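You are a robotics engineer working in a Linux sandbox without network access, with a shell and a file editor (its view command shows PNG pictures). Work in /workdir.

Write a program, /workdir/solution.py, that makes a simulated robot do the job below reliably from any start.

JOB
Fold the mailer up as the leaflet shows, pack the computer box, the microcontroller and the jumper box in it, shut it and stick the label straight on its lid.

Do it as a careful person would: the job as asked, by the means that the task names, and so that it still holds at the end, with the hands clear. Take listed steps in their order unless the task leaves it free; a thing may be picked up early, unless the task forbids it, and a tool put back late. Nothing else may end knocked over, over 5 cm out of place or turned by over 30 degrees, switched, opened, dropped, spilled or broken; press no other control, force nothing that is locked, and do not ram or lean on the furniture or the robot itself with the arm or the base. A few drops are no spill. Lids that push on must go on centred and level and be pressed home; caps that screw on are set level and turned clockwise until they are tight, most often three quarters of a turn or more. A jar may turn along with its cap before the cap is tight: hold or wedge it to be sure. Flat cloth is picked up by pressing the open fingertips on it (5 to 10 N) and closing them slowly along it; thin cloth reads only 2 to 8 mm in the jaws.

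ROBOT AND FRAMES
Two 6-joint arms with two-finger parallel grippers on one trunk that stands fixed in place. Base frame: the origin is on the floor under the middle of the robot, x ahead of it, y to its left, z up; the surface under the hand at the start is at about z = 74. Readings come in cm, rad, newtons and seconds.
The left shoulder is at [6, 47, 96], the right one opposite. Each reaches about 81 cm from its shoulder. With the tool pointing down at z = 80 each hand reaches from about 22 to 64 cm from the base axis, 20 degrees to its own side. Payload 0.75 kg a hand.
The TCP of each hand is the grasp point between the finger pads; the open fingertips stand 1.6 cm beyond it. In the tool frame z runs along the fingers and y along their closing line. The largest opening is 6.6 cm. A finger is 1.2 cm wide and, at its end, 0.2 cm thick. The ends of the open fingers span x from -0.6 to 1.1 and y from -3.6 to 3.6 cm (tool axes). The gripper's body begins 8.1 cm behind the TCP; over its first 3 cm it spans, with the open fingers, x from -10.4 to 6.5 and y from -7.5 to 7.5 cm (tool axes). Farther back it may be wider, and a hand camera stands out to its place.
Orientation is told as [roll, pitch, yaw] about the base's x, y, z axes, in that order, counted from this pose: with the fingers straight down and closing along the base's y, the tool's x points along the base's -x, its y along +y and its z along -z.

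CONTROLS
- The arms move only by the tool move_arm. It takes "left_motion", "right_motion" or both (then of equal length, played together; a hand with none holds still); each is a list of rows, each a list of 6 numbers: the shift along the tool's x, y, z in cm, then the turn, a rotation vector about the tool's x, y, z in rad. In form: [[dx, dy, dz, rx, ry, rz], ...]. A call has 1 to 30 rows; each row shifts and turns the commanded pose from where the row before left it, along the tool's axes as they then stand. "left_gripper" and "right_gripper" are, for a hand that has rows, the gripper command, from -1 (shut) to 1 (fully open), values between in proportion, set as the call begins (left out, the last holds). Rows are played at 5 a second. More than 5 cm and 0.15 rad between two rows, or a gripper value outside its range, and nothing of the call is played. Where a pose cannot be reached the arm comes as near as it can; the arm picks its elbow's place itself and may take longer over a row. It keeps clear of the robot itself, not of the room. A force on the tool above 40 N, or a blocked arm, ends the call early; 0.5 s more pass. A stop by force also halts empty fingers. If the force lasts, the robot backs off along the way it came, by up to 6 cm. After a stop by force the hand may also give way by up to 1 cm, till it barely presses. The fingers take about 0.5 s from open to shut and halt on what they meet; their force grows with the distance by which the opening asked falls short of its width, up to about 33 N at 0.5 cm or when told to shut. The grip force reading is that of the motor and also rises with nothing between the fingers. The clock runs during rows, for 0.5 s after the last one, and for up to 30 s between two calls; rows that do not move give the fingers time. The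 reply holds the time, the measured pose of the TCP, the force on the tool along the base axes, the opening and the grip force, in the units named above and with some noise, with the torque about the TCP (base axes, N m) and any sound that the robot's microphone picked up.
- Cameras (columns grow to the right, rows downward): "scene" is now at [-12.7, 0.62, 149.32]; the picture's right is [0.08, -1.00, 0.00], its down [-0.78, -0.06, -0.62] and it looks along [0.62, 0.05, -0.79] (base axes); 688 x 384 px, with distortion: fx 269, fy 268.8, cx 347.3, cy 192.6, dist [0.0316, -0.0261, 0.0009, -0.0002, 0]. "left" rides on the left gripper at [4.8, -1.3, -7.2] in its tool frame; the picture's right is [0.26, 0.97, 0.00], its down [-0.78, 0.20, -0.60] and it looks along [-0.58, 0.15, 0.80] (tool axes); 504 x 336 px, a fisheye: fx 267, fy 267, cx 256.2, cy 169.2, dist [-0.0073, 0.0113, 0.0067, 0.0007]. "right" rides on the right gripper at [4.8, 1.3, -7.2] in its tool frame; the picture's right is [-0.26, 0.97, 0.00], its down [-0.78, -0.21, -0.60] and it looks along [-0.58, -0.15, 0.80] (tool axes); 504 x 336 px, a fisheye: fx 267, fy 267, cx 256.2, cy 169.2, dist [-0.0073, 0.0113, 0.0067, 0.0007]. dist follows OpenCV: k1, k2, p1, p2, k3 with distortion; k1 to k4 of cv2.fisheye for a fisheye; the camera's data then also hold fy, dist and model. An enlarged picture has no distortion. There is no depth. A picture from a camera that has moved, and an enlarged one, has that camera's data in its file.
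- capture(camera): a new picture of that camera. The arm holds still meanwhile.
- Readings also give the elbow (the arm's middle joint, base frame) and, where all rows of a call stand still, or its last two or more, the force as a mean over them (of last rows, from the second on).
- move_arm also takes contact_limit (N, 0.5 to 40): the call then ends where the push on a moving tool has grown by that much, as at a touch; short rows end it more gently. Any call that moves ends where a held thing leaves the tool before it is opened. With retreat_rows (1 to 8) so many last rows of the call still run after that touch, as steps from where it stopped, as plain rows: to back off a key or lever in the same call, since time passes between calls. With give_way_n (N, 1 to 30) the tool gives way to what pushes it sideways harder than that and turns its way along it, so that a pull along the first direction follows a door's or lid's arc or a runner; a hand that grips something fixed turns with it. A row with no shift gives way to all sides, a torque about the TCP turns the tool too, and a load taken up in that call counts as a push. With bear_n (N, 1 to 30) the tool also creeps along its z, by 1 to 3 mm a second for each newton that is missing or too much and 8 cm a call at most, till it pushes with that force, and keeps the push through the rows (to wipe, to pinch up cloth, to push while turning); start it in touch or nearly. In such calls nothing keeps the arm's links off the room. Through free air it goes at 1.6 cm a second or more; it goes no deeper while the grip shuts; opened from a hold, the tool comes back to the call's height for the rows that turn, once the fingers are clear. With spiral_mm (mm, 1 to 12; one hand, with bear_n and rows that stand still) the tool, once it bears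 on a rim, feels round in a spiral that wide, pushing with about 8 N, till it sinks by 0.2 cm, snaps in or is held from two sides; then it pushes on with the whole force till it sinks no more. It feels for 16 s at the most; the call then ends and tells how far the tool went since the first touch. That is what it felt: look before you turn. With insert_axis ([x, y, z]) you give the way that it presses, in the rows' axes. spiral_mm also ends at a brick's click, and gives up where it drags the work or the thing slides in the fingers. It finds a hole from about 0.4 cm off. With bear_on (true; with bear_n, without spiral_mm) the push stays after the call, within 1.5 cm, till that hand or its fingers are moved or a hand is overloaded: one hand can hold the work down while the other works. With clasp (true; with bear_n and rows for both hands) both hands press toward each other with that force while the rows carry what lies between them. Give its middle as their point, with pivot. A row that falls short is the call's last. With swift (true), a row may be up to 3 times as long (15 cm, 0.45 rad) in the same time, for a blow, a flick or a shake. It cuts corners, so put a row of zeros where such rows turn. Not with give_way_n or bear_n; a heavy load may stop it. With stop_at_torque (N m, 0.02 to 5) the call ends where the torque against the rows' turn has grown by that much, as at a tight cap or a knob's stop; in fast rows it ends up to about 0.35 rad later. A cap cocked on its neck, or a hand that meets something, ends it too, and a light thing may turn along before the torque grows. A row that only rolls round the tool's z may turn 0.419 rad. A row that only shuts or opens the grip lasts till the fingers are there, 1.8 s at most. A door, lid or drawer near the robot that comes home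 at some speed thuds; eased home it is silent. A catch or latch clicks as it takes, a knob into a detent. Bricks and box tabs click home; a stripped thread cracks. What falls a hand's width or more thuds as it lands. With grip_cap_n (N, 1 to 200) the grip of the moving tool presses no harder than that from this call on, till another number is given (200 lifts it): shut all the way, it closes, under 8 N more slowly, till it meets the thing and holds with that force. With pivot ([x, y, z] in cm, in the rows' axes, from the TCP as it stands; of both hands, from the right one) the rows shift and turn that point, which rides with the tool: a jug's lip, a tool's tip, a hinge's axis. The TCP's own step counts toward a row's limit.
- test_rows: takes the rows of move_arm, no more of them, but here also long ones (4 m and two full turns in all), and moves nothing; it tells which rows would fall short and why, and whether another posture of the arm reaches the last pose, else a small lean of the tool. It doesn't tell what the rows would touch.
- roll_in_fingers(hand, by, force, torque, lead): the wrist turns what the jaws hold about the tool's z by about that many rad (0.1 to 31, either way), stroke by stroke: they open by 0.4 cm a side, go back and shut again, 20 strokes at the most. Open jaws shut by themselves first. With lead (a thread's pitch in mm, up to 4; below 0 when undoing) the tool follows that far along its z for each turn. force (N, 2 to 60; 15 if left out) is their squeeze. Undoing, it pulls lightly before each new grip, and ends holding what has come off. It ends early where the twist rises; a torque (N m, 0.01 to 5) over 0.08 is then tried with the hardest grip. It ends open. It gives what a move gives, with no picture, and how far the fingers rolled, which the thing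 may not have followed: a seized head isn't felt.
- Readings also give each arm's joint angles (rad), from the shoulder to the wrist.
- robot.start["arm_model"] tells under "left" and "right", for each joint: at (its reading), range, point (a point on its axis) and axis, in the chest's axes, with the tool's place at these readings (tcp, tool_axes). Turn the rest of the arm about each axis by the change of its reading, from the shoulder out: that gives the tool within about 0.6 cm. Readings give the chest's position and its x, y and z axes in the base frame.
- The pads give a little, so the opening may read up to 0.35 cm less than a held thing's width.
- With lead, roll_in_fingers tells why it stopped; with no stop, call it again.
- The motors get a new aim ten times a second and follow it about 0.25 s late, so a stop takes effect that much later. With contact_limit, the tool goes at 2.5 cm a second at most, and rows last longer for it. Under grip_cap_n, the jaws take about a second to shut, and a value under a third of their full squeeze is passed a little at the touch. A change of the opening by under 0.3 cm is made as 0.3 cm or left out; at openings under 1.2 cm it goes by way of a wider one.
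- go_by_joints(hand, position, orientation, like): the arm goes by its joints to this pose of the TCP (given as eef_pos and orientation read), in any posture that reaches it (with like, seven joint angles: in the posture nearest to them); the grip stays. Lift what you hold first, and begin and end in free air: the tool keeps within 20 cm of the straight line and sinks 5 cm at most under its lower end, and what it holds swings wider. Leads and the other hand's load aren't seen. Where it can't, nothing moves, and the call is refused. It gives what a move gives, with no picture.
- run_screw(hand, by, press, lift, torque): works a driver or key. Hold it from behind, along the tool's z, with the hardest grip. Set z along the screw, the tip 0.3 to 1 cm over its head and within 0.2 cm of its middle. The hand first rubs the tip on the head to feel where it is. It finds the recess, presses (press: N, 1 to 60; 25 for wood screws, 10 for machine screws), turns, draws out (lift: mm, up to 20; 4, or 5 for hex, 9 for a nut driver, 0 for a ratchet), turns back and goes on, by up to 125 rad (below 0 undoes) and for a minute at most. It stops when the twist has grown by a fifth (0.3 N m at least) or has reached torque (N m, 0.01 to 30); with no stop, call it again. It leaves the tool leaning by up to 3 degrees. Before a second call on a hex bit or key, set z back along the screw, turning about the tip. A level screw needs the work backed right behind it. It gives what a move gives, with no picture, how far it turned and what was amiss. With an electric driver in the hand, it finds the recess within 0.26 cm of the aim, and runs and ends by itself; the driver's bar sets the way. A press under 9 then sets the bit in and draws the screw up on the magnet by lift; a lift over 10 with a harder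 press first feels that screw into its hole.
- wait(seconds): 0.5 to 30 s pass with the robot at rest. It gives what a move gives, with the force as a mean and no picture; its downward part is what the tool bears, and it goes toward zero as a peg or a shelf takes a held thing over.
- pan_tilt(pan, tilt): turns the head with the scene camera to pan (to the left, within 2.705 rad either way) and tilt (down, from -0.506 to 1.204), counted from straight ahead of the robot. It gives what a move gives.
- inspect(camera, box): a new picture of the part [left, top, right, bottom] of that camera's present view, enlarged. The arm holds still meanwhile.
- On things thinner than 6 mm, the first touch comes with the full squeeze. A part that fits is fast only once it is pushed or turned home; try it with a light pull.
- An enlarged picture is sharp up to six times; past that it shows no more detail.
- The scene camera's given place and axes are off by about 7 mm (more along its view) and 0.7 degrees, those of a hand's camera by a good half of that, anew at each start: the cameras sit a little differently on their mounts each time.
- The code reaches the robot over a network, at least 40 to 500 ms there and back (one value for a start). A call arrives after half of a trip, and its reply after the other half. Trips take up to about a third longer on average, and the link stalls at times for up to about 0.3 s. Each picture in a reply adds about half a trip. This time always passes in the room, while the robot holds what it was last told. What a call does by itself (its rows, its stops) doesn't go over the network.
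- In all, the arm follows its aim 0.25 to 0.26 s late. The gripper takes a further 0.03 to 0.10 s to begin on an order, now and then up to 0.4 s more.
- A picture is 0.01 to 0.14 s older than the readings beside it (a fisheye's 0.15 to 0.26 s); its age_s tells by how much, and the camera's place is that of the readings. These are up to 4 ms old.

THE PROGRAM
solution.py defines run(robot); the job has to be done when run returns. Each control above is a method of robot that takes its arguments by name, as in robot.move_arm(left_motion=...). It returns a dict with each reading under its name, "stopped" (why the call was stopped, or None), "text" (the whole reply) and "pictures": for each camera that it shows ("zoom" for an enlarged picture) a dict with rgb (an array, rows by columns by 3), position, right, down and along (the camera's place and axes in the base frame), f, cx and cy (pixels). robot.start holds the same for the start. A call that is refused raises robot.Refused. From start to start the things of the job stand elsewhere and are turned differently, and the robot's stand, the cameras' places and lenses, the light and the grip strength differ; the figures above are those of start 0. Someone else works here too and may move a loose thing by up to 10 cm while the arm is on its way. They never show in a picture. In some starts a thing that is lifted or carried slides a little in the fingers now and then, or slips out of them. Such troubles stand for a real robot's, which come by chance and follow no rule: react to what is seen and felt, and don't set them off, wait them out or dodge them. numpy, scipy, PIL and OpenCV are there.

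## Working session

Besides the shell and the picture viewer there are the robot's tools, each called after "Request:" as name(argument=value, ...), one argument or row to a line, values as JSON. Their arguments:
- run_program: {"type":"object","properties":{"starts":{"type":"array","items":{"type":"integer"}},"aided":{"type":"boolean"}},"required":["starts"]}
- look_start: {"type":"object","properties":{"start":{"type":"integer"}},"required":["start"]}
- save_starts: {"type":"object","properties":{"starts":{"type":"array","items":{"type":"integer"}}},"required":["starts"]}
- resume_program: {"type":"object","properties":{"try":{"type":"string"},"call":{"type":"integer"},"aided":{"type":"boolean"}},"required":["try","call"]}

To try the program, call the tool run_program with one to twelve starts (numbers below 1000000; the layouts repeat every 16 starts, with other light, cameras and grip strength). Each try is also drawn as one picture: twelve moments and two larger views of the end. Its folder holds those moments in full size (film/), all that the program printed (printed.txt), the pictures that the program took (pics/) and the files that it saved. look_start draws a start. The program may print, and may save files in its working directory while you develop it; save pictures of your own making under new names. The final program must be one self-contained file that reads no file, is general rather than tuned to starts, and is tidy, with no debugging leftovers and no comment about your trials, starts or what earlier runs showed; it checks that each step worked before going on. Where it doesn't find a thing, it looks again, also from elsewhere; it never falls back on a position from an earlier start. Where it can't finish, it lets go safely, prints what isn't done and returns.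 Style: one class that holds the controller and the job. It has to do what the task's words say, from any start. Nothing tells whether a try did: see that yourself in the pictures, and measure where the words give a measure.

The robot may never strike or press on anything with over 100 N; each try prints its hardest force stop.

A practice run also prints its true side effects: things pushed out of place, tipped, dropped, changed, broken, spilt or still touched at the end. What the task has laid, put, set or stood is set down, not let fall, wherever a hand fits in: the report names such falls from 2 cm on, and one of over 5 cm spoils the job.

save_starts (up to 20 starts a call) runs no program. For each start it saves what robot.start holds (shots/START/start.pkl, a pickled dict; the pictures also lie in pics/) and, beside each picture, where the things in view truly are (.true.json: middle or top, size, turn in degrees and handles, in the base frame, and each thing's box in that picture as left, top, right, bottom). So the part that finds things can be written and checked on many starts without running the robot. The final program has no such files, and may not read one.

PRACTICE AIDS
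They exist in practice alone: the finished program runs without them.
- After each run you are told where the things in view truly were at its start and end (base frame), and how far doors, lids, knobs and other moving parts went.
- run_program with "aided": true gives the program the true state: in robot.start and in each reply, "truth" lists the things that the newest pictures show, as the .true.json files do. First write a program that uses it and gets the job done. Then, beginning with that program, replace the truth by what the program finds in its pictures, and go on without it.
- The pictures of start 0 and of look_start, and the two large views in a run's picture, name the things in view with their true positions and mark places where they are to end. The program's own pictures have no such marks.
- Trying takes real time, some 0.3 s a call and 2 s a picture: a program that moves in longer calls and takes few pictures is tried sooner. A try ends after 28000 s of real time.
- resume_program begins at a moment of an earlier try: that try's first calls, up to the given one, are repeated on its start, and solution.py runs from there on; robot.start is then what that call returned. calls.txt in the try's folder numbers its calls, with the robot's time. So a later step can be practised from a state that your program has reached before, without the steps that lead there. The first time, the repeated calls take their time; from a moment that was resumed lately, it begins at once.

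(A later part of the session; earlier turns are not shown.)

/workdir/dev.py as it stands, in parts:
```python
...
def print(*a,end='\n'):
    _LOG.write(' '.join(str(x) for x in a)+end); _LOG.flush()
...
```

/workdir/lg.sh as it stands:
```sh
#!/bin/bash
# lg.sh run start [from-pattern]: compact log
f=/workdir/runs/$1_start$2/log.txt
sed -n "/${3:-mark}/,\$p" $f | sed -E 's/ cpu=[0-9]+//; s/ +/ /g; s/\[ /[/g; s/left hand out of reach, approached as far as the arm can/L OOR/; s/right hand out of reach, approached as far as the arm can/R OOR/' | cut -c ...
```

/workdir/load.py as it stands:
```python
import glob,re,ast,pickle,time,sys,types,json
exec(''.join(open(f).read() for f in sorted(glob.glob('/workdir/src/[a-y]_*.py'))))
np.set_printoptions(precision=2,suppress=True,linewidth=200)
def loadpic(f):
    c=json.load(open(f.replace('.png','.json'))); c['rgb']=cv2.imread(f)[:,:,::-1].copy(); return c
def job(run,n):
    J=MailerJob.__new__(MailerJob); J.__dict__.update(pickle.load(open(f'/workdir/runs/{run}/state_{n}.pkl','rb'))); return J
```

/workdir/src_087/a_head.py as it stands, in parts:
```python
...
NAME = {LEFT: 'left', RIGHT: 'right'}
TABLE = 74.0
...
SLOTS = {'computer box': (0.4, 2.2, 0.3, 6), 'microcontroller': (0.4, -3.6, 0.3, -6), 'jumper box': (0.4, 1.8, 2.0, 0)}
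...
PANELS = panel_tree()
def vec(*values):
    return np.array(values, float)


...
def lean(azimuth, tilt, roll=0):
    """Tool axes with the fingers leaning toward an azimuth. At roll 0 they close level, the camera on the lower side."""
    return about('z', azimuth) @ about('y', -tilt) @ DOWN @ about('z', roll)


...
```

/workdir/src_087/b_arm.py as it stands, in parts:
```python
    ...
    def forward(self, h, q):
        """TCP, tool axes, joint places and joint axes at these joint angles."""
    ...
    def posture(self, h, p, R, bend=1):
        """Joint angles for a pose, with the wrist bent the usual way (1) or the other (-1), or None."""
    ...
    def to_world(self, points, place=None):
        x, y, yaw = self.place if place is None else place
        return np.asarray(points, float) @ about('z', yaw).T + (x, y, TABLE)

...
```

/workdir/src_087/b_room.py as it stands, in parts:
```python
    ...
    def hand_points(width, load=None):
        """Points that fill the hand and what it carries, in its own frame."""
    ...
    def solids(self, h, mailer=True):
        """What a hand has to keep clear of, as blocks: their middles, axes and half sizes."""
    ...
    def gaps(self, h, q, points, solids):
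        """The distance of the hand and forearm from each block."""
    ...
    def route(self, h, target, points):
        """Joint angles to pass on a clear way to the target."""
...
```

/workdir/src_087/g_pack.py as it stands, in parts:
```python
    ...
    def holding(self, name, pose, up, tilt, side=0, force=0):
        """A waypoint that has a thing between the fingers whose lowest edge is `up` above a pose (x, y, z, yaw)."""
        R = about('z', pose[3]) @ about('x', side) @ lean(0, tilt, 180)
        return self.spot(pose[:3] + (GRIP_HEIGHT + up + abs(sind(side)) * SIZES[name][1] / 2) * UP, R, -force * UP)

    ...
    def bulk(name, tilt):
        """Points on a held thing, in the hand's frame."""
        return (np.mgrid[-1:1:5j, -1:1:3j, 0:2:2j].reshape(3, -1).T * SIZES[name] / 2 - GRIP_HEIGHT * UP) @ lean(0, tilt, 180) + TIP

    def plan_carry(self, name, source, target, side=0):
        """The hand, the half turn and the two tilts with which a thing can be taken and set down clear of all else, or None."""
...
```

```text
truly, at the start (base frame, cm): mailer middle [30.0, -12.3, 74.1], turned -88.0 degrees; computer box middle [44.0, 10.6, 74.8], turned -100.0 degrees; mailer inside top [30.4, -12.3, 74.3], turned -88.0 degrees; microcontroller middle [32.5, -36.2, 74.8], turned -4.0 degrees; jumper box middle [57.4, 8.3, 74.8], turned -175.0 degrees; label middle [43.5, -33.3, 81.6], turned -87.0 degrees; label feeder middle [49.6, -32.9, 77.7], turned -87.0 degrees; mailer right back ear middle [39.1, -22.9, 74.1], turned to 0.0 degrees (shut 90.0, open 0.0); mailer right inner wall middle [30.8, -31.2, 74.1], turned to 0.0 degrees (shut 90.0, open 0.0); mailer right wall top middle [30.6, -27.8, 74.1], turned to 0.0 degrees (shut 90.0, open 0.0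); scorched cell middle [47.0, -45.1, 75.9], turned -90.0 degrees; mailer right outer wall middle [30.5, -24.3, 74.1], turned to -0.0 degrees (shut 90.0, open 0.0); mailer right lid wing middle [47.9, -21.6, 74.1], turned to 0.0 degrees (shut 90.0, open 0.0); mailer left wall top middle [29.3, 3.2, 74.1], turned to 0.0 degrees (shut 90.0, open 0.0); mailer left outer wall middle [29.5, -0.3, 74.1], turned to -0.0 degrees (shut 90.0, open 0.0); red thumb nut middle [37.5, -52.8, 79.3], turned -90.0 degrees
truly, at the end (base frame, cm): mailer middle [33.2, -0.6, 74.1], turned -95.0 degrees; label middle [33.2, -2.9, 80.4], turned -97.0 degrees; white frame sheet middle [33.5, 27.0, 75.4], turned -92.0 degrees; brass thumb nut middle [28.5, 39.2, 75.4], turned 90.0 degrees; sheet rest middle [39.0, 27.0, 74.6], turned -90.0 degrees; brass thumb nut middle [28.5, 43.4, 75.4], turned 90.0 degrees; brown spacer sheet middle [44.5, 27.0, 75.4], turned -91.0 degrees; label feeder middle [49.6, -32.9, 77.7], turned -87.0 degrees; peg strip middle [28.5, 45.5, 74.7], turned -90.0 degrees; mailer right wall top middle [32.4, -9.1, 80.5], turned to 85.1 degrees (shut 90.0, open 0.0); brass thumb nut middle [28.5, 47.6, 75.4], turned 90.0 degrees; oak back plate middle [38.8, 45.5, 75.6], turned -90.0 degrees; mailer left wall top middle [34.0, 7.9, 80.5], turned to 85.4 degrees (shut 90.0, open 0.0); mailer right outer wall middle [32.3, -9.4, 77.3], turned to 89.6 degrees (shut 90.0, open 0.0); mailer right inner wall middle [32.4, -8.7, 77.4], turned to 94.3 degrees (shut 90.0, open 0.0); mailer right front ear middle [29.2, -8.7, 77.2], turned to 89.5 degrees (shut 90.0, open 0.0)
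truly, parts that move: mailer right back ear turns from 90 (shut) to 0 (open) degrees: 0 at the start, -21.3 to 143.5 on the way, 89.5 at the end; mailer right inner wall turns from 90 (shut) to 0 (open) degrees: 0 at the start, -0.1 to 110.6 on the way, 94.3 at the end; mailer right wall top turns from 90 (shut) to 0 (open) degrees: 0 at the start, -0.4 to 99.3 on the way, 85.1 at the end; mailer right outer wall turns from 90 (shut) to 0 (open) degrees: -0 at the start, -0.3 to 90.4 on the way, 89.6 at the end; mailer right lid wing turns from 90 (shut) to 0 (open) degrees: 0 at the start, -11.9 to 162.9 on the way, 93.7 at the end; mailer left wall top turns from 90 (shut) to 0 (open) degrees: 0 at the start, -0.2 to 99.4 on the way, 85.4 at the end; mailer left outer wall turns from 90 (shut) to 0 (open) degrees: -0 at the start, -0 to 90.4 on the way, 89.6 at the end; mailer right front ear turns from 90 (shut) to 0 (open) degrees: -0 at the start, -22.8 to 156.9 on the way, 89.5 at the end

start 61: the program ran to its end; ended at 1177 s after 575 calls; force stops 0; side effects: parcel computer was dropped, not set down; computer box was let fall 8 cm into its place; picture: runs/088_start61/film.png
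truly, at the start (base frame, cm): mailer middle [34.6, 10.3, 74.1], turned -112.0 degrees; computer box middle [51.8, 25.7, 74.8], turned -92.0 degrees; mailer inside top [34.9, 10.1, 74.3], turned -112.0 degrees; microcontroller middle [38.6, -13.5, 74.8], turned 17.0 degrees; jumper box middle [60.6, 31.6, 74.8], turned -67.0 degrees; label middle [48.6, -16.9, 81.6], turned -90.0 degrees; mailer right wall top middle [28.7, -4.1, 74.1], turned to 0.0 degrees (shut 90.0, open 0.0); mailer left wall top middle [40.4, 24.6, 74.1], turned to 0.0 degrees (shut 90.0, open 0.0); mailer right inner wall middle [27.4, -7.3, 74.1], turned to 0.0 degrees (shut 90.0, open 0.0); mailer left outer wall middle [39.1, 21.4, 74.1], turned to -0.0 degrees (shut 90.0, open 0.0); mailer left inner wall middle [41.7, 27.8, 74.1], turned to 0.0 degrees (shut 90.0, open 0.0); mailer right outer wall middle [30.0, -0.9, 74.1], turned to -0.0 degrees (shut 90.0, open 0.0); mailer left front ear middle [30.7, 23.7, 74.1], turned to -0.0 degrees (shut 90.0, open 0.0); mailer right front ear middle [22.4, 3.4, 74.1], turned to -0.0 degrees (shut 90.0, open 0.0); mailer right back ear middle [38.4, -3.2, 74.1], turned to 0.0 degrees (shut 90.0, open 0.0); mailer left back ear middle [46.7, 17.2, 74.1], turned to 0.0 degrees (shut 90.0, open 0.0)
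truly, at the end (base frame, cm): mailer middle [34.0, 9.9, 74.1], turned -93.0 degrees; label middle [34.3, 8.1, 80.4], turned -94.0 degrees; white frame sheet middle [38.5, 42.0, 75.4], turned -92.0 degrees; mailer left wall top middle [34.4, 18.4, 80.4], turned to 91.4 degrees (shut 90.0, open 0.0); red thumb nut middle [42.5, -37.8, 79.3], turned -90.0 degrees; sheet rest middle [44.0, 42.0, 74.6], turned -90.0 degrees; mailer left outer wall middle [34.4, 18.8, 77.3], turned to 89.6 degrees (shut 90.0, open 0.0); mailer left front ear middle [31.2, 18.6, 77.2], turned to 89.5 degrees (shut 90.0, open 0.0); mailer left inner wall middle [34.3, 18.1, 77.3], turned to 87.9 degrees (shut 90.0, open 0.0); mailer left lid wing middle [34.4, 17.3, 77.9], turned to 96.5 degrees (shut 90.0, open 0.0); brass thumb nut middle [33.5, 54.2, 75.4], turned 90.0 degrees; brown spacer sheet middle [49.5, 42.0, 75.4], turned -91.0 degrees; battery case lid middle [42.5, -44.0, 79.7], turned -90.0 degrees; scorched cell middle [52.0, -30.1, 75.9], turned -90.0 degrees; battery case middle [42.5, -44.0, 77.2], turned -90.0 degrees; cell middle [52.0, -35.1, 75.9], turned -90.0 degrees
truly, parts that move: mailer right wall top turns from 90 (shut) to 0 (open) degrees: 0 at the start, -0.3 to 99.9 on the way, 92.8 at the end; mailer left wall top turns from 90 (shut) to 0 (open) degrees: 0 at the start, -0.1 to 100.3 on the way, 91.4 at the end; mailer right inner wall turns from 90 (shut) to 0 (open) degrees: 0 at the start, -0.2 to 110.3 on the way, 86.5 at the end; mailer left outer wall turns from 90 (shut) to 0 (open) degrees: -0 at the start, -0 to 90.5 on the way, 89.6 at the end; mailer left inner wall turns from 90 (shut) to 0 (open) degrees: 0 at the start, 0 to 109.8 on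 the way, 87.9 at the end; mailer right outer wall turns from 90 (shut) to 0 (open) degrees: -0 at the start, -0.2 to 90.6 on the way, 89.6 at the end; mailer left front ear turns from 90 (shut) to 0 (open) degrees: -0 at the start, -26.8 to 158.7 on the way, 89.5 at the end; mailer right front ear turns from 90 (shut) to 0 (open) degrees: -0 at the start, -22.2 to 166.5 on the way, 89.5 at the end

start 62: the program ran to its end; ended at 669 s after 329 calls; force stops 0; side effects: none; picture: runs/088_start62/film.png
truly, at the start (base frame, cm): mailer middle [29.8, 13.1, 74.1], turned -86.0 degrees; computer box middle [43.2, 32.3, 74.8], turned -84.0 degrees; mailer inside top [30.2, 13.1, 74.3], turned -86.0 degrees; microcontroller middle [25.3, -14.7, 74.8], turned 156.0 degrees; jumper box middle [59.2, 36.2, 74.8], turned 134.0 degrees; label middle [41.2, -11.2, 81.6], turned -90.0 degrees; mailer left inner wall middle [28.6, 32.0, 74.1], turned to 0.0 degrees (shut 90.0, open 0.0); mailer left wall top middle [28.8, 28.5, 74.1], turned to 0.0 degrees (shut 90.0, open 0.0); mailer left back ear middle [37.7, 24.7, 74.1], turned to 0.0 degrees (shut 90.0, open 0.0); mailer right inner wall middle [31.1, -5.8, 74.1], turned to 0.0 degrees (shut 90.0, open 0.0); label feeder middle [47.3, -11.2, 77.7], turned -90.0 degrees; mailer right wall top middle [30.9, -2.4, 74.1], turned to 0.0 degrees (shut 90.0, open 0.0); mailer left outer wall middle [29.0, 25.1, 74.1], turned to -0.0 degrees (shut 90.0, open 0.0); white frame sheet middle [33.5, 47.0, 75.4], turned -92.0 degrees; mailer right outer wall middle [30.7, 1.1, 74.1], turned to -0.0 degrees (shut 90.0, open 0.0); mailer right back ear middle [39.2, 2.7, 74.1], turned to 0.0 degrees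 (shut 90.0, open 0.0)
truly, at the end (base frame, cm): mailer middle [34.9, 21.3, 74.2], turned -103.0 degrees; computer box middle [50.3, 33.2, 74.8], turned -6.0 degrees; mailer inside top [35.3, 21.2, 74.3], turned -103.0 degrees; microcontroller middle [25.3, -14.7, 74.8], turned 156.0 degrees; jumper box middle [59.2, 37.2, 74.8], turned 135.0 degrees; label middle [41.2, -11.2, 81.6], turned -90.0 degrees; mailer left wall top middle [37.8, 33.7, 79.4], turned to 48.4 degrees (shut 90.0, open 0.0); mailer left inner wall middle [37.1, 30.8, 80.7], turned to 61.7 degrees (shut 90.0, open 0.0); red thumb nut middle [37.5, -32.8, 79.3], turned -90.0 degrees; mailer left lid wing middle [43.4, 29.5, 86.0], turned to 11.0 degrees (shut 90.0, open 0.0); mailer left front ear middle [33.7, 30.3, 77.3], turned to 89.0 degrees (shut 90.0, open 0.0); white frame sheet middle [33.5, 47.0, 75.4], turned -92.0 degrees; mailer left outer wall middle [37.4, 31.8, 76.6], turned to 50.8 degrees (shut 90.0, open 0.0); mailer left back ear middle [40.2, 28.9, 77.4], turned to 87.1 degrees (shut 90.0, open 0.0); sheet rest middle [39.0, 47.0, 74.6], turned -90.0 degrees; battery case lid middle [37.5, -39.0, 79.7], turned -90.0 degrees
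truly, parts that move: mailer left inner wall turns from 90 (shut) to 0 (open) degrees: 0 at the start, 0 to 110.3 on the way, 61.7 at the end; mailer left wall top turns from 90 (shut) to 0 (open) degrees: 0 at the start, -0.3 to 99.8 on the way, 48.4 at the end; mailer left back ear turns from 90 (shut) to 0 (open) degrees: 0 at the start, -28 to 146.5 on the way, 87.1 at the end; mailer right inner wall turns from 90 (shut) to 0 (open) degrees: 0 at the start, 0 to 0.7 on the way, 0.7 at the end; mailer right wall top turns from 90 (shut) to 0 (open) degrees: 0 at the start, -0.1 to 1.6 on the way, 1.3 at the end; mailer left outer wall turns from 90 (shut) to 0 (open) degrees: -0 at the start, -0 to 91.7 on the way, 50.8 at the end; mailer right outer wall turns from 90 (shut) to 0 (open) degrees: -0 at the start, -0.1 to 5.6 on the way, -0 at the end; mailer right back ear turns from 90 (shut) to 0 (open) degrees: 0 at the start, -18.6 to 0.1 on the way, -7.4 at the end
```

```bash
cd /workdir; for d in runs/088_start*; do s=${d##*start}; echo "== $s"; ./lg.sh 088 $s . 150 | grep -E "^setback|Not done|job is done|Traceback|Error|mark .* end"; done
```

```text
== 48
setback: the jumper box is no longer where it was
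setback: the left hand did not get to [33.3 1.4 84.7]
setback: the mailer was lost from sight
setback: the mailer was lost from sight
Not done: packing the computer box; packing the microcontroller; packing the jumper box; folding the left wing; folding the right wing; shutting the l
== mark 436 end t=966.4
== 50
setback: the computer box is no longer where it was
The job is done.
== mark 539 end t=1339.2
== 51
setback: a side panel did not come up
The job is done.
== mark 583 end t=1328.2
== 52
The job is done.
== mark 604 end t=1290.5
== 54
setback: the computer box is no longer where it was
setback: the microcontroller is not in the hand
The job is done.
== mark 576 end t=1193.2
== 55
The job is done.
== mark 559 end t=1209.1
== 56
setback: the mailer was lost from sight
setback: the mailer was lost from sight
setback: the mailer was lost from sight
Not done: packing the computer box; packing the microcontroller; packing the jumper box; folding the left wing; folding the right wing; shutting the l
== mark 435 end t=915.4
== 58
setback: the computer box is no longer where it was
The job is done.
== mark 580 end t=1418.4
== 59
setback: the jumper box is no longer where it was
setback: the mailer was lost from sight
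setback: the mailer was lost from sight
setback: the mailer was lost from sight
Not done: packing the computer box; packing the microcontroller; packing the jumper box; folding the left wing; folding the right wing; shutting the l
== mark 426 end t=828.2
== 60
setback: the jumper box is not in the hand
The job is done.
== mark 589 end t=1351.5
== 61
setback: the computer box is not in the hand
The job is done.
== mark 575 end t=1176.9
== 62
setback: the tabs of a side did not stay in their slots
setback: the right hand cannot reach [31.4 15.4 73.3]
setback: the right hand cannot reach [31.4 15.4 73.3]
Not done: locking the side on the left; folding the ears in on the right; raising the side on the right; locking the side on the right; packing the co
== mark 329 end t=668.7
```

```bash
cd /workdir && for s in 48 56 59 61; do echo "== $s"; ./lg.sh 088 $s "pack ('computer" 210 | head -16; done; echo; ./lg.sh 088 62 "lock_side" 200 | head -30
```

```text
== 48
== mark 386 pack ('computer box',) t=880.6
 [387] locate [33.7 1.9 -6.6] err [0.3 0.4 1.4] share 0.73 winL:0/9 winR:0/-11
 [387-394] tow_mailer 
 [396] locate [33.4 -0.6 -5.4] err [0.3 0.4 0.6] share 0.76 winL:0/9 winR:0/-11
 [402] computer box scene [53.3 15.5 -5.6] err [0.1 0.5 1.4]
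 [405] computer box hand [53.3 15.5 -6.2] err [0.1 0.5 0.8]
setback: the left hand did not get to [33.3 1.4 84.7]
 at travel:539 < carry:1364 < _f:1918 < pack:1724
 setback M [29.4, -12.2] -11.0 51 {'Lwall top': 96, 'Linner': 84, 'Llid wing': -23, 'lid': 88, 'Rlid wing': -35}
 NOTE 412 clear_hands:1625<persist:1618 ['heard: thud']
 [417] locate [22.1 -10.9 -13.5] err [-4.8 1.5 -1.5] share 0.36 winR:0/-15
 BAD place
 [418] locate [20.6 -10.1 -23.3] err [-6.3 2.3 -11.3] share 0.20 winR:0/-15
 BAD place
 [419] locate [27.2 -13.2 -40.9] err [0.3 -0.8 -28.9] share 0.14 winR:0/-15
 BAD place
== 56
== mark 376 pack ('computer box',) t=817.5
 [377] locate [33.2 1. -5. ] err [-0.2 0.1 1. ] share 0.82 
 [377-383] tow_mailer 
 [386] locate [33.4 -1.1 -5.7] err [-0.2 0.1 0.3] share 0.82 
 [390] computer box scene [51.4 15.6 -75.9] err [-0.3 0.2 0.1]
 [393] computer box hand [51.4 15.8 -75.9] err [-0.3 0.4 0.1]
 [390-403] carry computer box [34. 1.1 74.3 -5.7] 6 
 [406] locate [22.5 -9.9 12.5] err [0.8 -0. 5.5] share 0.34 
 BAD place
 [407] locate [26.4 -9.3 20.6] err [4.7 0.6 13.6] share 0.23 
 BAD place
 [408] locate [26.4 -9.9 29.7] err [4.7 -0. 22.7] share 0.23 
 BAD place
 [409] locate [26.7 -9.8 27.1] err [5. 0.1 20.1] share 0.26 
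 BAD place
 [410] locate [26.3 -9.7 28.4] err [4.6 0.2 21.4] share 0.22 
== 59
== mark 378 pack ('computer box',) t=769.2
 [379] locate [33.6 8. -3.1] err [0.2 -0.1 -0.1] share 0.76 
 [383] computer box scene [56.6 23.9 -5.8] err [0.3 -0.3 -0.8]
 [385] computer box hand [56.7 24. -6.3] err [0.4 -0.2 -1.3]
 NOTE 391 carry:1366<pack:1724 ['stopped in row 8 (left hand): the force on the tool passed its limit at 42 N (the readings are from after the '] (array([4. , -4.7, -3. ]), array([1. , 0.55, 1.67, -0.41, 0.8 , 
 [383-394] carry computer box [34.1 10.1 74.3 -3.1] 6 
 [397] locate [24.7 8.7 -19.7] err [4.1 0.9 -22.7] share 0.19 winL:0/-8
 BAD place
 [398] locate [29.5 9.6 -28.3] err [8.9 1.8 -31.3] share 0.23 winL:0/-8
 BAD place
 [399] locate [26.5 8.6 -24.4] err [5.9 0.8 -27.4] share 0.12 winL:0/-8
 BAD place
 [400] locate [28.4 9. -28.2] err [7.8 1.2 -31.2] share 0.15 winL:0/-8
 BAD place
 [401] locate [29.3 9.6 -30.1] err [8.7 1.8 -33.1] share 0.20 winL:0/-8
 BAD place
== 61
== mark 384 pack ('computer box',) t=756.1
 [385] locate [34.8 10.8 -3. ] err [0.4 0.1 0. ] share 0.77 
 [385-391] tow_mailer 
 [393] locate [34. 6.5 -6. ] err [0.3 0.1 0. ] share 0.76 winR:0/-17
 [397] computer box scene None err None
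 BAD thing [51.8, 25.7, 74.8] -92.0 0
 [401] computer box scene None err None
 BAD thing [51.8, 25.7, 74.8] -92.0 0
 [403] computer box hand [52.3 25.8 -92.4] err [0.5 0.1 -0.4]
 [406] computer box hand [52.2 25.8 -92.1] err [0.4 0.1 -0.1]
 NOTE 411 travel:530<carry:1364 ['stopped in row 15 (left hand): the held thing left the tool; the commanded pose is now the measured one'] (array([0.9, -1.4, -0.1]), array([1.06, 0.52, 1.6 , -0.35, 0.97, -2.01
setback: the computer box is not in the hand
 at check:1351 < carry:1365 < _f:1918 < pack:1724
 setback M [33.8, 6.5] -6.0 {'Rwall top': 93, 'back': 89}
 [422] locate [34.1 6.6 -6.1] err [0.3 0.1 -0.1] share 0.76 
 [423] packed computer box True (array([-0.7, 3.1, 1.1]), -4, 0)

== mark 254 lock_side (1,) t=536.4
 [255] locate [33.4 12.4 -6.5] err [-0.1 -0.1 -0.5] share 0.81 
 [259-263] right_wall 1 -1 99 M [33.5, 12.5] -6.0 {'Lfront ear': 93, 'front': 88}
 [264-268] right_wall 1 1 99 M [33.3, 12.6] -5.0 {'back': 85, 'Llid wing': 11}
 [271] locate [33.2 12.6 -5.4] err [-0.1 -0. -0.4] share 0.71 walB:88/85 earBR:0/-7 earFR:0/-10 winR:0/-11
 NOTE 291 set_grip:371<roll_side:1281 ['heard: click, click']
 [271-296] roll_side 1 M [33.4, 12.5] -5.0 {'Linner': 99, 'Lwall top': 80, 'Lback ear': 90, 'Louter': 90, 'Lfront ear': 90}
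 [297-300] seat_side 1 
 [305] locate [34.9 21.2 -13.9] err [-0. -0.1 -0.9] share 0.54 outL:55/51 topL:90/48 innL:90/62 winL:0/11
 BAD place
 [306] locate [34.9 21.3 -14. ] err [0. -0. -1.] share 0.54 outL:55/51 topL:90/48 innL:90/62 winL:0/11
 BAD place
 [307] locate [34.9 21.3 -14. ] err [0. -0. -1.] share 0.70 outL:33/51 topL:90/48 innL:90/62 winL:0/11
 BAD angle outL
setback: the tabs of a side did not stay in their slots
 at lock_side:1710 < persist:1613
 setback M [34.9, 21.3] -13.0 {'Linner': 62, 'Lwall top': 48, 'Lback ear': 87, 'Louter': 51}
 [314] locate [34.8 21. -14. ] err [-0.1 -0.3 -1. ] share 0.54 outL:33/51 winL:0/11
 BAD place
 [315] locate [34.9 21. -14.1] err [-0. -0.3 -1.1] share 0.54 outL:33/51 winL:0/11
 BAD place
 [316] locate [34.9 21. -14. ] err [-0. -0.3 -1. ] share 0.54 outL:33/51 winL:0/11
 BAD place
setback: the right hand cannot reach [31.4 15.4 73.3]
 at choose:487 < pin:553 < pin:1900 < hold_floor:1161
 setback M [34.9, 21.3] -13.0 {}
 [322] locate [34.9 21. -14. ] err [-0. -0.3 -1. ] share 0.54 outL:33/51 winL:0/11
 BAD place
 [323] locate [34.9 21. -14.1] err [-0. -0.3 -1.1] share 0.53 outL:33/51 winL:0/11
 BAD place
```

```bash
cd /workdir && diff src_081/g_pack.py src/g_pack.py | head -90; cat pp.py
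```

```text
4,17d3
<     def plan_carry(self, name, target, side=0):
<         """The hand, the half turn and the two tilts with which a thing can be taken and set down at a target, or None."""
<         best, source = (-np.inf, None), self.things.pop(name)
<         hands = (LEFT, RIGHT) if source[1] > self.place[1] else (RIGHT, LEFT)
<         for askew, h, tilt, flip in itertools.product((0, 12, -12, 22, -22), hands, (16, 22, 27), (0, 180)):
<             take, put = ([self.holding(name, pose, up, tilt, turn) for up in (0, 7)]
<                          for pose, turn in ((source + (0, 0, 0, flip), askew), (target, side)))
<             score = min(self.clearance(h, take, 6.6, True), self.clearance(h, put, SIZES[name][1] + 0.6, True) + 1.5)
<             best = max(best, (score - abs(askew) / 20, (h, flip, tilt, askew)), key=lambda option: option[0])
<             if best[0] > 1.2 - abs(askew) / 20:
<                 break
<         self.things[name] = source
<         return best[1]
< 
22a9,31
>     @staticmethod
>     def bulk(name, tilt):
>         """Points on a held thing, in the hand's frame."""
>         return (np.mgrid[-1:1:5j, -1:1:3j, 0:2:2j].reshape(3, -1).T * SIZES[name] / 2 - GRIP_HEIGHT * UP) @ lean(0, tilt, 180) + TIP
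> 
>     def plan_carry(self, name, source, target, side=0):
>         """The hand, the half turn and the two tilts with which a thing can be taken and set down clear of all else, or None."""
>         def room(h, pose, tilt, turn, play, allowance):
>             ways, width = [self.holding(name, pose, up, tilt, turn) for up in (0, 3.5, 7)], min(6.6, SIZES[name][1] + play)
>             score = self.clearance(h, ways[::2], width, True) + allowance
>             return score if score < 0 else min(score, self.clearance(h, ways, width, load=self.bulk(name, tilt)) + 0.5)
> 
>         best, known = (0.2, None), self.things.pop(name)
>         hands = (LEFT, RIGHT) if source[1] > self.place[1] else (RIGHT, LEFT)
>         setting = {(h, tilt): room(h, target, tilt, side, 0.6, 1.5) for h in hands for tilt in (16, 22, 27)}
>         for way, (h, tilt), flip in itertools.product((0, 1, -1), setting, (0, 180)):
>             askew, most = way * np.interp(SIZES[name][1], [3, 5.5], [14, 0]), min(setting[h, tilt], 1.3)
>             if best[0] < most - 0.6 * abs(way):
>                 score = min(most, room(h, source + (0, 0, 0, flip), tilt, askew, 2, 0)) - 0.6 * abs(way)
>                 best = max(best, (score, (h, flip, tilt, askew)), key=lambda option: option[0])
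>         self.things[name] = known
>         return best[1]
> 
25c34
<         plan = self.plan_carry(name, target, side)
---
>         plan = self.plan_carry(name, self.things[name], target, side)
28c37
<         (h, flip, tilt, askew), size, source = plan, vec(*SIZES[name]), self.things.pop(name)
---
>         (h, flip, tilt, askew), width, expected = plan, SIZES[name][1], self.things.pop(name)
31c40
<             return self.holding(name, source + (0, 0, 0, flip), up, tilt, askew)
---
>             return self.holding(name, source + (0, 0, 0, flip), up - 0.25 * bool(askew), tilt, askew)
37,39c46,48
<             if abs(self.width(h) - size[1] + 0.12) > 0.5:
<                 self.move({h: self.goal_way(h)}, rest=2, grip={h: 6.6}, grip_cap_n=200)
<                 self.move({h: self.goal_way(h, 6 * UP)})
---
>             if abs(self.width(h) - width + 0.12) > 0.5:
>                 self.move({h: self.goal_way(h)}, rest=2, grip={h: min(6.6, width + 2)}, grip_cap_n=200)
>                 self.move({h: self.goal_way(h, 3 * UP)})
42,44c51,54
<         self.travel(h, take(5), min(6.6, size[1] + 2))
<         source = self.fit_thing(self.hand_view(h), name, source)
<         if source is None:
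---
>         source = expected
>         self.travel(h, take(5), min(6.6, width + 2))
>         source = self.fit_thing(self.hand_view(h), name, expected)
>         if source is None or np.linalg.norm(source[:2] - expected[:2]) > 1.3:
46c56,57
<         self.move({h: [take(2), take(0)]}, speed=6, rest=1)
---
>         if not self.move({h: [take(2), take(0)]}, speed=6, rest=1) or self.pose(h)[0][2] > take(0.8)[0][2]:
>             raise Setback(f'the fingers did not get round the {name}')
51,52c62
<         load = np.mgrid[-1:1:5j, -1:1:3j, 0:2:2j].reshape(3, -1).T * size / 2 - GRIP_HEIGHT * UP
<         self.travel(h, put(height), load=load @ lean(0, tilt, 180) + TIP)
---
>         self.travel(h, put(height), load=self.bulk(name, tilt))
56c66
<         self.move({h: put(0)}, rest=2, grip={h: size[1] + 0.6}, grip_cap_n=200)
---
>         self.move({h: put(0)}, rest=2, grip={h: width + 0.6}, grip_cap_n=200)
57a68,103
> 
>     def plan_drag(self, name, target, side):
>         """The shift that brings a thing to where it can be taken, the hand that drags it there and its waypoints, or None."""
>         source = self.things[name]
>         solid = self.footprints(name, 'label') + [self.to_world(field(-6, 6, -9, 9))]
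>         for length, azimuth in itertools.product((4, 7, 10, 14), range(0, 360, 30)):
>             shift = length * vec(cosd(azimuth), sind(azimuth), 0, 0)
from seen import *
def shots(run):
    calls=[l.split() for l in open(f'runs/{run}/calls.txt')]
    pics=[p for p in sorted(glob.glob(f'runs/{run}/pics/*.png')) if '/000_' not in p]
    sh=[int(c[0]) for c in calls if c[3] in('capture','inspect')]
    return dict(zip(sh[-len(pics):],pics))
if __name__=='__main__':
    ims=[]; cols=3; crop=(100,590)
    for x in sys.argv[1:]:
        if x.startswith('c'): cols=int(x[1:]); continue
        if x=='full': crop=(0,999); continue
        if 'start' in x: run=x; m=shots(run); continue
        lo,_,hi=x.partition('-')
        for n in ([n for n in m if int(lo)<=n<=int(hi)] if hi else [min(m,key=lambda n:abs(n-int(lo)))]):
            im=cv2.imread(m[n]); im=im[:,crop[0]:crop[1]].copy() if im.shape[1]>600 else im
            cv2.putText(im,f'{run} {n}',(3,14),0,0.5,(0,255,0),1); ims.append(im)
    montage(ims,cols)
```

```bash
cd /workdir && cat > t53.py <<'E'
from load import *
cases={48:(386,(33.4,-0.6,-5.4),(53.3,15.5,-6.2)),56:(376,(33.4,-1.1,-5.7),(51.4,15.8,-75.9)),59:(378,(33.6,8,-3.1),(56.7,24,-6.3)),61:(384,(34,6.5,-6),(52.2,25.8,-92.1))}
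def study(s,n,place,src,name='computer box'):
    c=job(f'088_start{s}',n); c.place=vec(*place); src=vec(src[0],src[1],TABLE,src[2]); c.things[name]=src
    for h in NAME: c.goal[h]=c.posture(h,vec(32,place[1]/2+37*h,TABLE+19),lean(-90*h,10,-90*h)),np.zeros(3)
    x,y,z,side=SLOTS[name]; slot=vec(*c.to_world((x,y,z)),c.place[2])
    h,flip,tilt,askew=plan=c.plan_carry(name,src,slot,side); c.things.pop(name)
    a=c.holding(name,src+(0,0,0,flip),4,tilt,askew); b=c.holding(name,slot,8,tilt,side)
    qa,qb=c.posture(h,*a[:2]),c.posture(h,*b[:2]); c.goal[h]=qa,np.zeros(3)
    pts=c.hand_points(5.7,c.bulk(name,tilt)); t=time.time(); r=c.route(h,qb,pts); t=time.time()-t; sol=c.solids(h)
    print(s,plan,'qa',qa,'qb',qb,'stops',len(r),f'{t:.1f}s')
    names=['deck','table']+list(c.things)+['mat']*3+['frames']+list(PANELS)+['other']*20
    for q0,q1 in zip([qa]+r,r):
        g=np.array([c.gaps(h,q,pts,sol) for q in np.linspace(q0,q1,25)]); i,j=np.unravel_index(g[:,2:].argmin(),g[:,2:].shape)
        print('   to',c.forward(h,q1)[0],'min',g[i,j+2].round(1),names[j+2],'at',i,'ends',g[0,j+2].round(1),g[-1,j+2].round(1))
    return c
if __name__=='__main__':
    for s,a in cases.items(): study(s,*a)
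E
python3 t53.py; python3 pp.py c3 088_start56 390 393 406 088_start59 383 385 397
```

```text
48 (1, 0, 16, np.float64(0.0)) qa [ 0.64  0.76  1.3  -0.19  0.84 -2.5 ] qb [ 1.14  0.7   1.25 -0.32  1.15 -1.98] stops 3 1.5s
   to [52.62 22.57 87.07] min 2.5 ('wing', 1) at 0 ends 2.5 7.7
   to [30.31 15.46 98.66] min 1.7 ('wing', 1) at 14 ends 7.7 7.1
   to [33.31  1.46 84.66] min 0.8 lid at 24 ends 8.8 0.8
56 (1, 0, 16, np.float64(0.0)) qa [0.52 0.74 1.35 0.26 0.87 2.19] qb [ 1.14  0.72  1.22 -0.32  1.16 -1.99] stops 3 5.3s
   to [48.23 30.46 94.06] min 3.8 frames at 1 ends 3.8 16.0
   to [33.32  0.97 97.66] min -0.1 tuck at 21 ends 20.6 0.2
   to [33.32  0.96 84.66] min 0.1 tuck at 7 ends 0.2 1.3
59 (1, 0, 16, np.float64(0.0)) qa [ 0.46  0.71  1.4  -0.14  0.77 -2.7 ] qb [ 1.06  0.48  1.66 -0.36  0.97 -1.96] stops 3 1.0s
   to [56.02 24.07 93.07] min 2.7 jumper box at 0 ends 2.7 15.5
   to [33.43 10.06 97.66] min -0.1 tuck at 21 ends 9.1 0.5
   to [33.43 10.06 84.66] min 0.2 tuck at 9 ends 0.5 1.5
61 (1, 0, 16, np.float64(0.0)) qa [0.31 0.68 1.46 0.33 0.95 1.66] qb [ 1.06  0.51  1.6  -0.35  0.98 -2.01] stops 3 4.4s
   to [52.22 33.48 87.07] min 4.1 frames at 3 ends 4.2 9.0
   to [30.93 22.56 98.66] min 1.9 ('wing', 1) at 12 ends 12.5 7.3
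   to [33.93  8.56 84.66] min 0.9 lid at 24 ends 9.0 0.9
```

View /workdir/tmp/b.png

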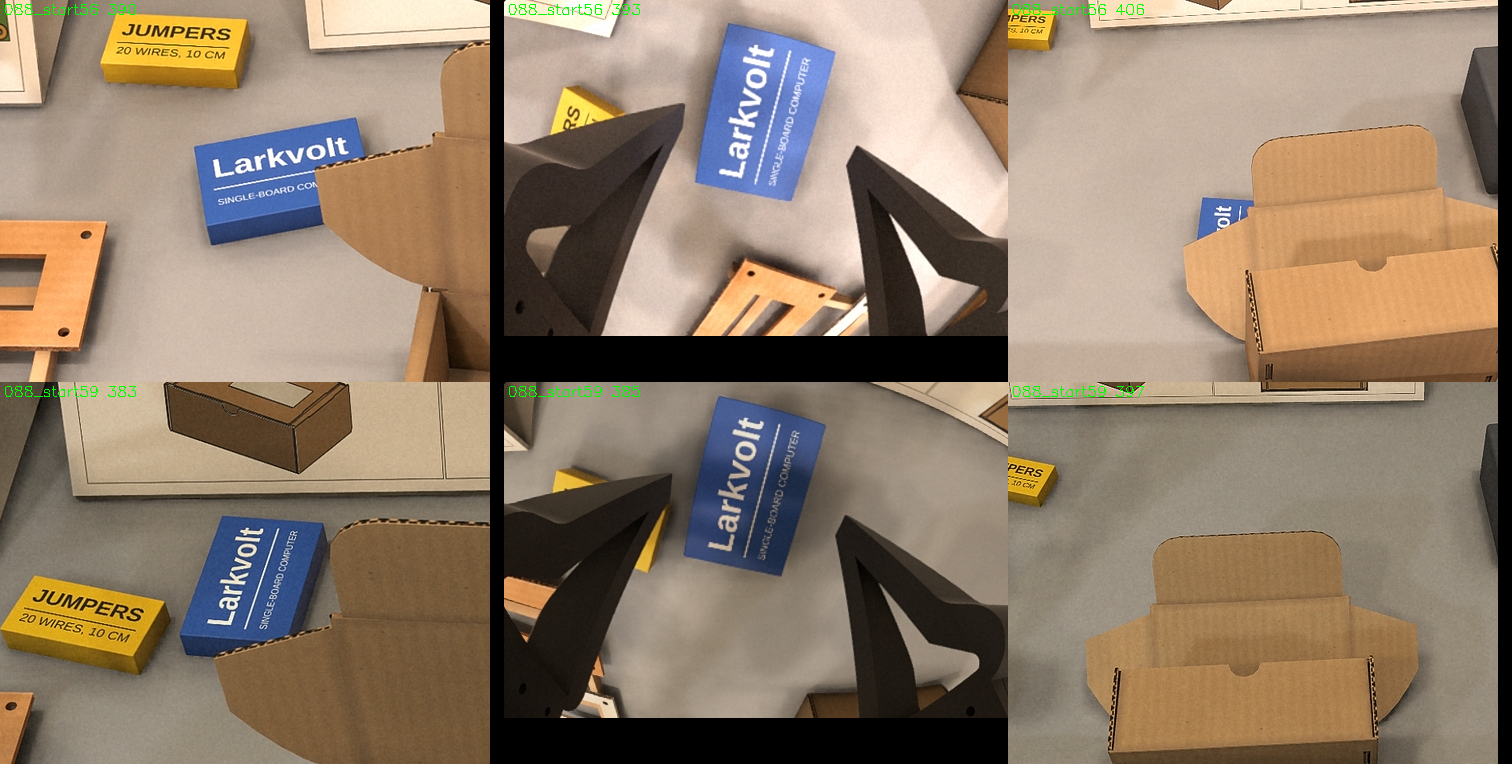

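```bash
cd /workdir && sed -n '404,414p' runs/088_start48/calls.txt | cut -c1-300; sed -n '405,413p' runs/088_start61/calls.txt | cut -c1-200; ./lg.sh 088 61 "pack ('computer" 400 | grep NOTE | head -2;  ./lg.sh 088 59 "pack ('computer" 400 | grep NOTE | head -1; for s in 50 51 52 54 55 58 60; do ./lg.sh 088 $s "pack ('computer" 200 | grep -E "mark|locate|box hand|oller hand" | head -5 | tr '\n' ' ' | sed -E 's/err \[[^]]*\]//g; s/share [0-9.]+//g' | cut -c1-260; echo; done
```

```text
404 917.4 s move_arm
405 917.7 s capture
406 919.9 s move_arm
407 922.2 s move_arm
408 923.8 s move_arm
409 930.1 s move_arm
410 930.4 s inspect
411 932.2 s move_arm
412 933.9 s move_arm
413 935.3 s move_arm
414 942.6 s move_arm
405 795.2 s move_arm
406 795.3 s capture
407 797.2 s move_arm
408 799.0 s move_arm
409 800.4 s move_arm
410 811.2 s move_arm
411 816.3 s move_arm
412 817.5 s move_arm
413 818.5 s move_arm
 NOTE 411 travel:530<carry:1364 ['stopped in row 15 (left hand): the held thing left the tool; the commanded pose is now the measured one'] (array([0.9, -1.4, -0.1]), array([1.06, 0.52, 1.6 , -0.35, 0.97, -2.01]), array([33.86, 8.44, 84.55]))
 NOTE 525 shut_lid:1504<shut:1748 ['stopped in row 5 (left hand): the held thing left the tool; the commanded pose is now the measured one'] (array([-1.4, -0.4, 1.4]), array([1.03, 0.29, 2.03, -0.44, 0.42, -0.26]), array([32.07, 10.6 , 85.01]))
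 NOTE 391 carry:1366<pack:1724 ['stopped in row 8 (left hand): the force on the tool passed its limit at 42 N (the readings are from after the '] (array([4. , -4.7, -3. ]), array([1. , 0.55, 1.67, -0.41, 0.8 , -1.86]), array([36.57, 9.91, 81.52]))
== mark 359 pack ('computer box',) t=869.6  [360] locate [34.9 9.3 -4.6]     [368] locate [33.3 6.4 -5.9]     [374] computer box hand [53.8 24.7 -5.5]   [384] locate [33.3 6.4 -5.9]    

== mark 419 pack ('computer box',) t=909.8  [420] locate [34.5 4.9 -3.9]   winR:0/-14  [431] computer box hand [53.3 21.8 -87.2]   [435] computer box hand [53.1 21.8 -86.4]   [446] locate [34.5 4.9 -3.9]    

== mark 422 pack ('computer box',) t=855.5  [423] locate [32.9 5.5 -11.5]   topL:90/82  [432] locate [33.3 6.4 -6.2]   topL:90/82  [439] computer box hand [52. 27.2 -95.5]   [451] locate [33.3 6.3 -6.2]   topL:90/82 

== mark 393 pack ('computer box',) t=779.9  [394] locate [33.6 6.9 -3.7]   winL:0/10  [403] locate [34.2 3.7 -6. ]   winL:0/10  [409] computer box hand [54.9 23.5 -89.6]   [420] locate [34.2 3.7 -6. ]   winL:0/10 

== mark 387 pack ('computer box',) t=796.4  [388] locate [33.6 11.2 -5.2]     [396] locate [33.3 6.7 -5.8]     [402] computer box hand [51.1 28. -74.3]   [413] locate [33.3 6.7 -5.8]    

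== mark 393 pack ('computer box',) t=921.9  [394] locate [34.8 10.2 -1.8]     [402] locate [33.6 6.4 -6.4]     [409] computer box hand None err None  [417] locate [33.7 6.4 -6.4]    

== mark 397 pack ('computer box',) t=894.0  [398] locate [33.4 0.2 -5.7]   winR:0/-12  [405] computer box hand [58. 16.3 -6.6]   [416] locate [33.4 0.1 -5.6]    == mark 417 pack ('microcontroller',) t=936.6 
```

```bash
cd /workdir && python3 pp.py c3 full 088_start48 396 402 405 410 417 088_start61 423 && cat >> t53.py <<'E'
    c=study(48,*cases[48])
E
python3 - <<'E'
import cv2
im=cv2.imread('/workdir/tmp/b.png'); print(im.shape); cv2.imwrite('/workdir/tmp/b.png',cv2.resize(im,None,fx=0.7,fy=0.7,interpolation=cv2.INTER_AREA))
E
```

```text
(764, 2064, 3)
```

View /workdir/tmp/b.png

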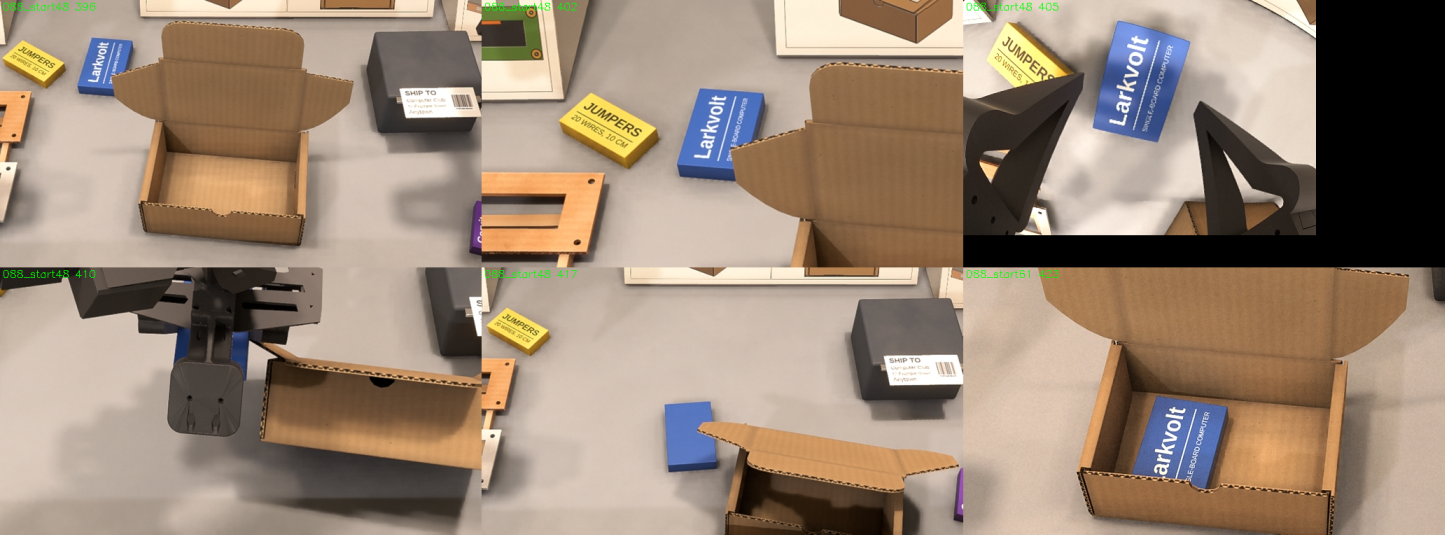

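```bash
cd /workdir && sed -n '/def hold_floor/,/def draw_ear/p; /def roll_side/,$p' src/f_fold.py; sed -n '290,306p' runs/088_start62/calls.txt | tr '\n' ';'; python3 pp.py c3 088_start62 271 296 300 305
```

```text
    def hold_floor(self, h, brace=False):
        """Hold the mailer down by its floor. To brace, the hand also keeps both end walls from leaning inward."""
        x, width = (-1.3, 4.4) if brace else (-2, 0)
        spots = [(4.7, 0), (4.4, 10)] if self.is_locked(h) else [(5.8, 8), (5.8, 18)]
        self.pin(h, [((x, y * h), lean(-90 * h, tilt, 180)) for y, tilt in spots], width, 14, entry=OVER_RIM)

    def draw_ear(self, h):
    def roll_side(self, h):
        """Roll a raised side over the ears, pinch it flat and press its tabs into the slots.

        The crease of the wall's top has to give before that of the inner wall, so the finger pushes close to it."""
        x, clicks, presses = -1, self.clicks, 0

        def at(outer, top, inner, along=0.9, force=0, tilt=None, twist=0, width=3.2, gap=0.1, inward=0):
            tilt = tilt or 42 + outer / 5
            angles = {('outer', h): outer, ('top', h): top, ('inner', h): inner}
            point, deeper = (folded(('inner', h), (x, (15.83 + along) * h, z), angles) for z in (-gap, 1 - gap))
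            normal = (deeper - point) * [1, (deeper - point)[1] * h < 0, 1]
            return self.way(point, lean(-90 * h, tilt, -90 * h) @ about('y', twist), force * normal - vec(0, h * inward, 0),
                            vec(0.35, -h * width / 2, 1.5))

        def astride(z, force=0):
            return self.way((x, 8.5 * h, z), lean(-90 * h, 0, -90 * h) @ about('y', -25), -force * UP, vec(0.35, 0, 1.5))

        def crest(z, force):
            return self.way((x, 7.4 * h, z), lean(-90 * h, 60, -90 * h), (0, -2.5 * h, -force), vec(0.35, -1.6 * h, 1.5))

        self.travel(h, at(40, 6, 22, 6, gap=4), 3.2)
        self.move({h: at(40, 6, 22, gap=1.5)})
        self.move({h: [at(48, 6, 22, force=1), at(62, 7, 23, force=1.5), at(76, 8, 24, force=2), at(90, 10, 26, force=3)]}, speed=5, rest=1)
        self.move({h: [at(90, 18, 32, force=7), at(90, 32, 38, force=11)]}, speed=1.5, rest=1)
        self.move({h: at(90, 50, 45, force=13, inward=1)}, speed=1.5, rest=1)
        self.move({h: crest(6.3, 19)}, speed=1.5, rest=3)
        self.call('wait', seconds=5)
        self.move({h: crest(7.3, 0)}, speed=4)
        widths = [4.8, 5.0, 5.0, 4.5, 3.7]
        ways = [at(90, 55, 48, 3, 0, 35, -12, 4.8, 0.3, 2), at(90, 62, 55, 3.7, 3, 29, -15, 5.0, 0, 2),
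                at(90, 72, 60, 4.6, 3, 21, -21, 5.0, 0, 2), at(90, 80, 66, 5.3, 3, 11, -25, 4.5, 0, 2), astride(1.7, -1)]
        for q, way, width in zip(self.past_straight_wrist(h, ways), ways, widths):
            self.glide(h, q, way[2], grip={h: width}, grip_cap_n=12)
        for _ in range(15):
            self.set_grip(h, 0, 12)
            self.set_grip(h, 0, rows=3)
            if self.width(h) < 1.15:
                self.move({h: [astride(1.7, 12), astride(1.5, 17)]}, speed=1, rest=3)
                self.move({h: astride(1.7)})
                presses += 1
                if self.clicks - clicks >= 2 or presses == 6:
                    break
            self.set_grip(h, self.width(h) + 0.7, rows=2)
            self.move({h: astride(1.7, -1)})
        self.set_grip(h, 2.5, rows=3)
        self.move({h: astride(8.5)})
        self.angles.update({('outer', h): 90, ('top', h): 90, ('inner', h): 90, ('wall', BACK): 88, ('wall', FRONT): 88})

    def seat_side(self, h):
        """Press the top of a locked side wall level."""
        def at(z, force=0):
            return self.way((-1, 8.1 * h, z), lean(-90 * h, 0, -90 * h) @ about('y', -25), -force * UP, vec(0.35, 0, 1.6))

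        self.move({h: at(8.5)}, grip={h: 0}, rest=2)
        self.move({h: [at(7.3), at(6.9, 3), at(6.8, 14)]}, speed=3, rest=2)
        self.move({h: [at(6.9), at(9)]})
290 608.3 s move_arm;291 610.5 s move_arm;292 612.0 s move_arm;293 614.3 s move_arm;294 615.9 s move_arm;295 617.6 s move_arm;296 619.0 s move_arm;297 619.3 s inspect;298 620.8 s move_arm;299 623.2 s move_arm;300 624.8 s move_arm;301 632.9 s move_arm;302 634.5 s move_arm;303 636.1 s move_arm;304 640.8 s move_arm;305 641.0 s inspect;306 641.6 s inspect;
```

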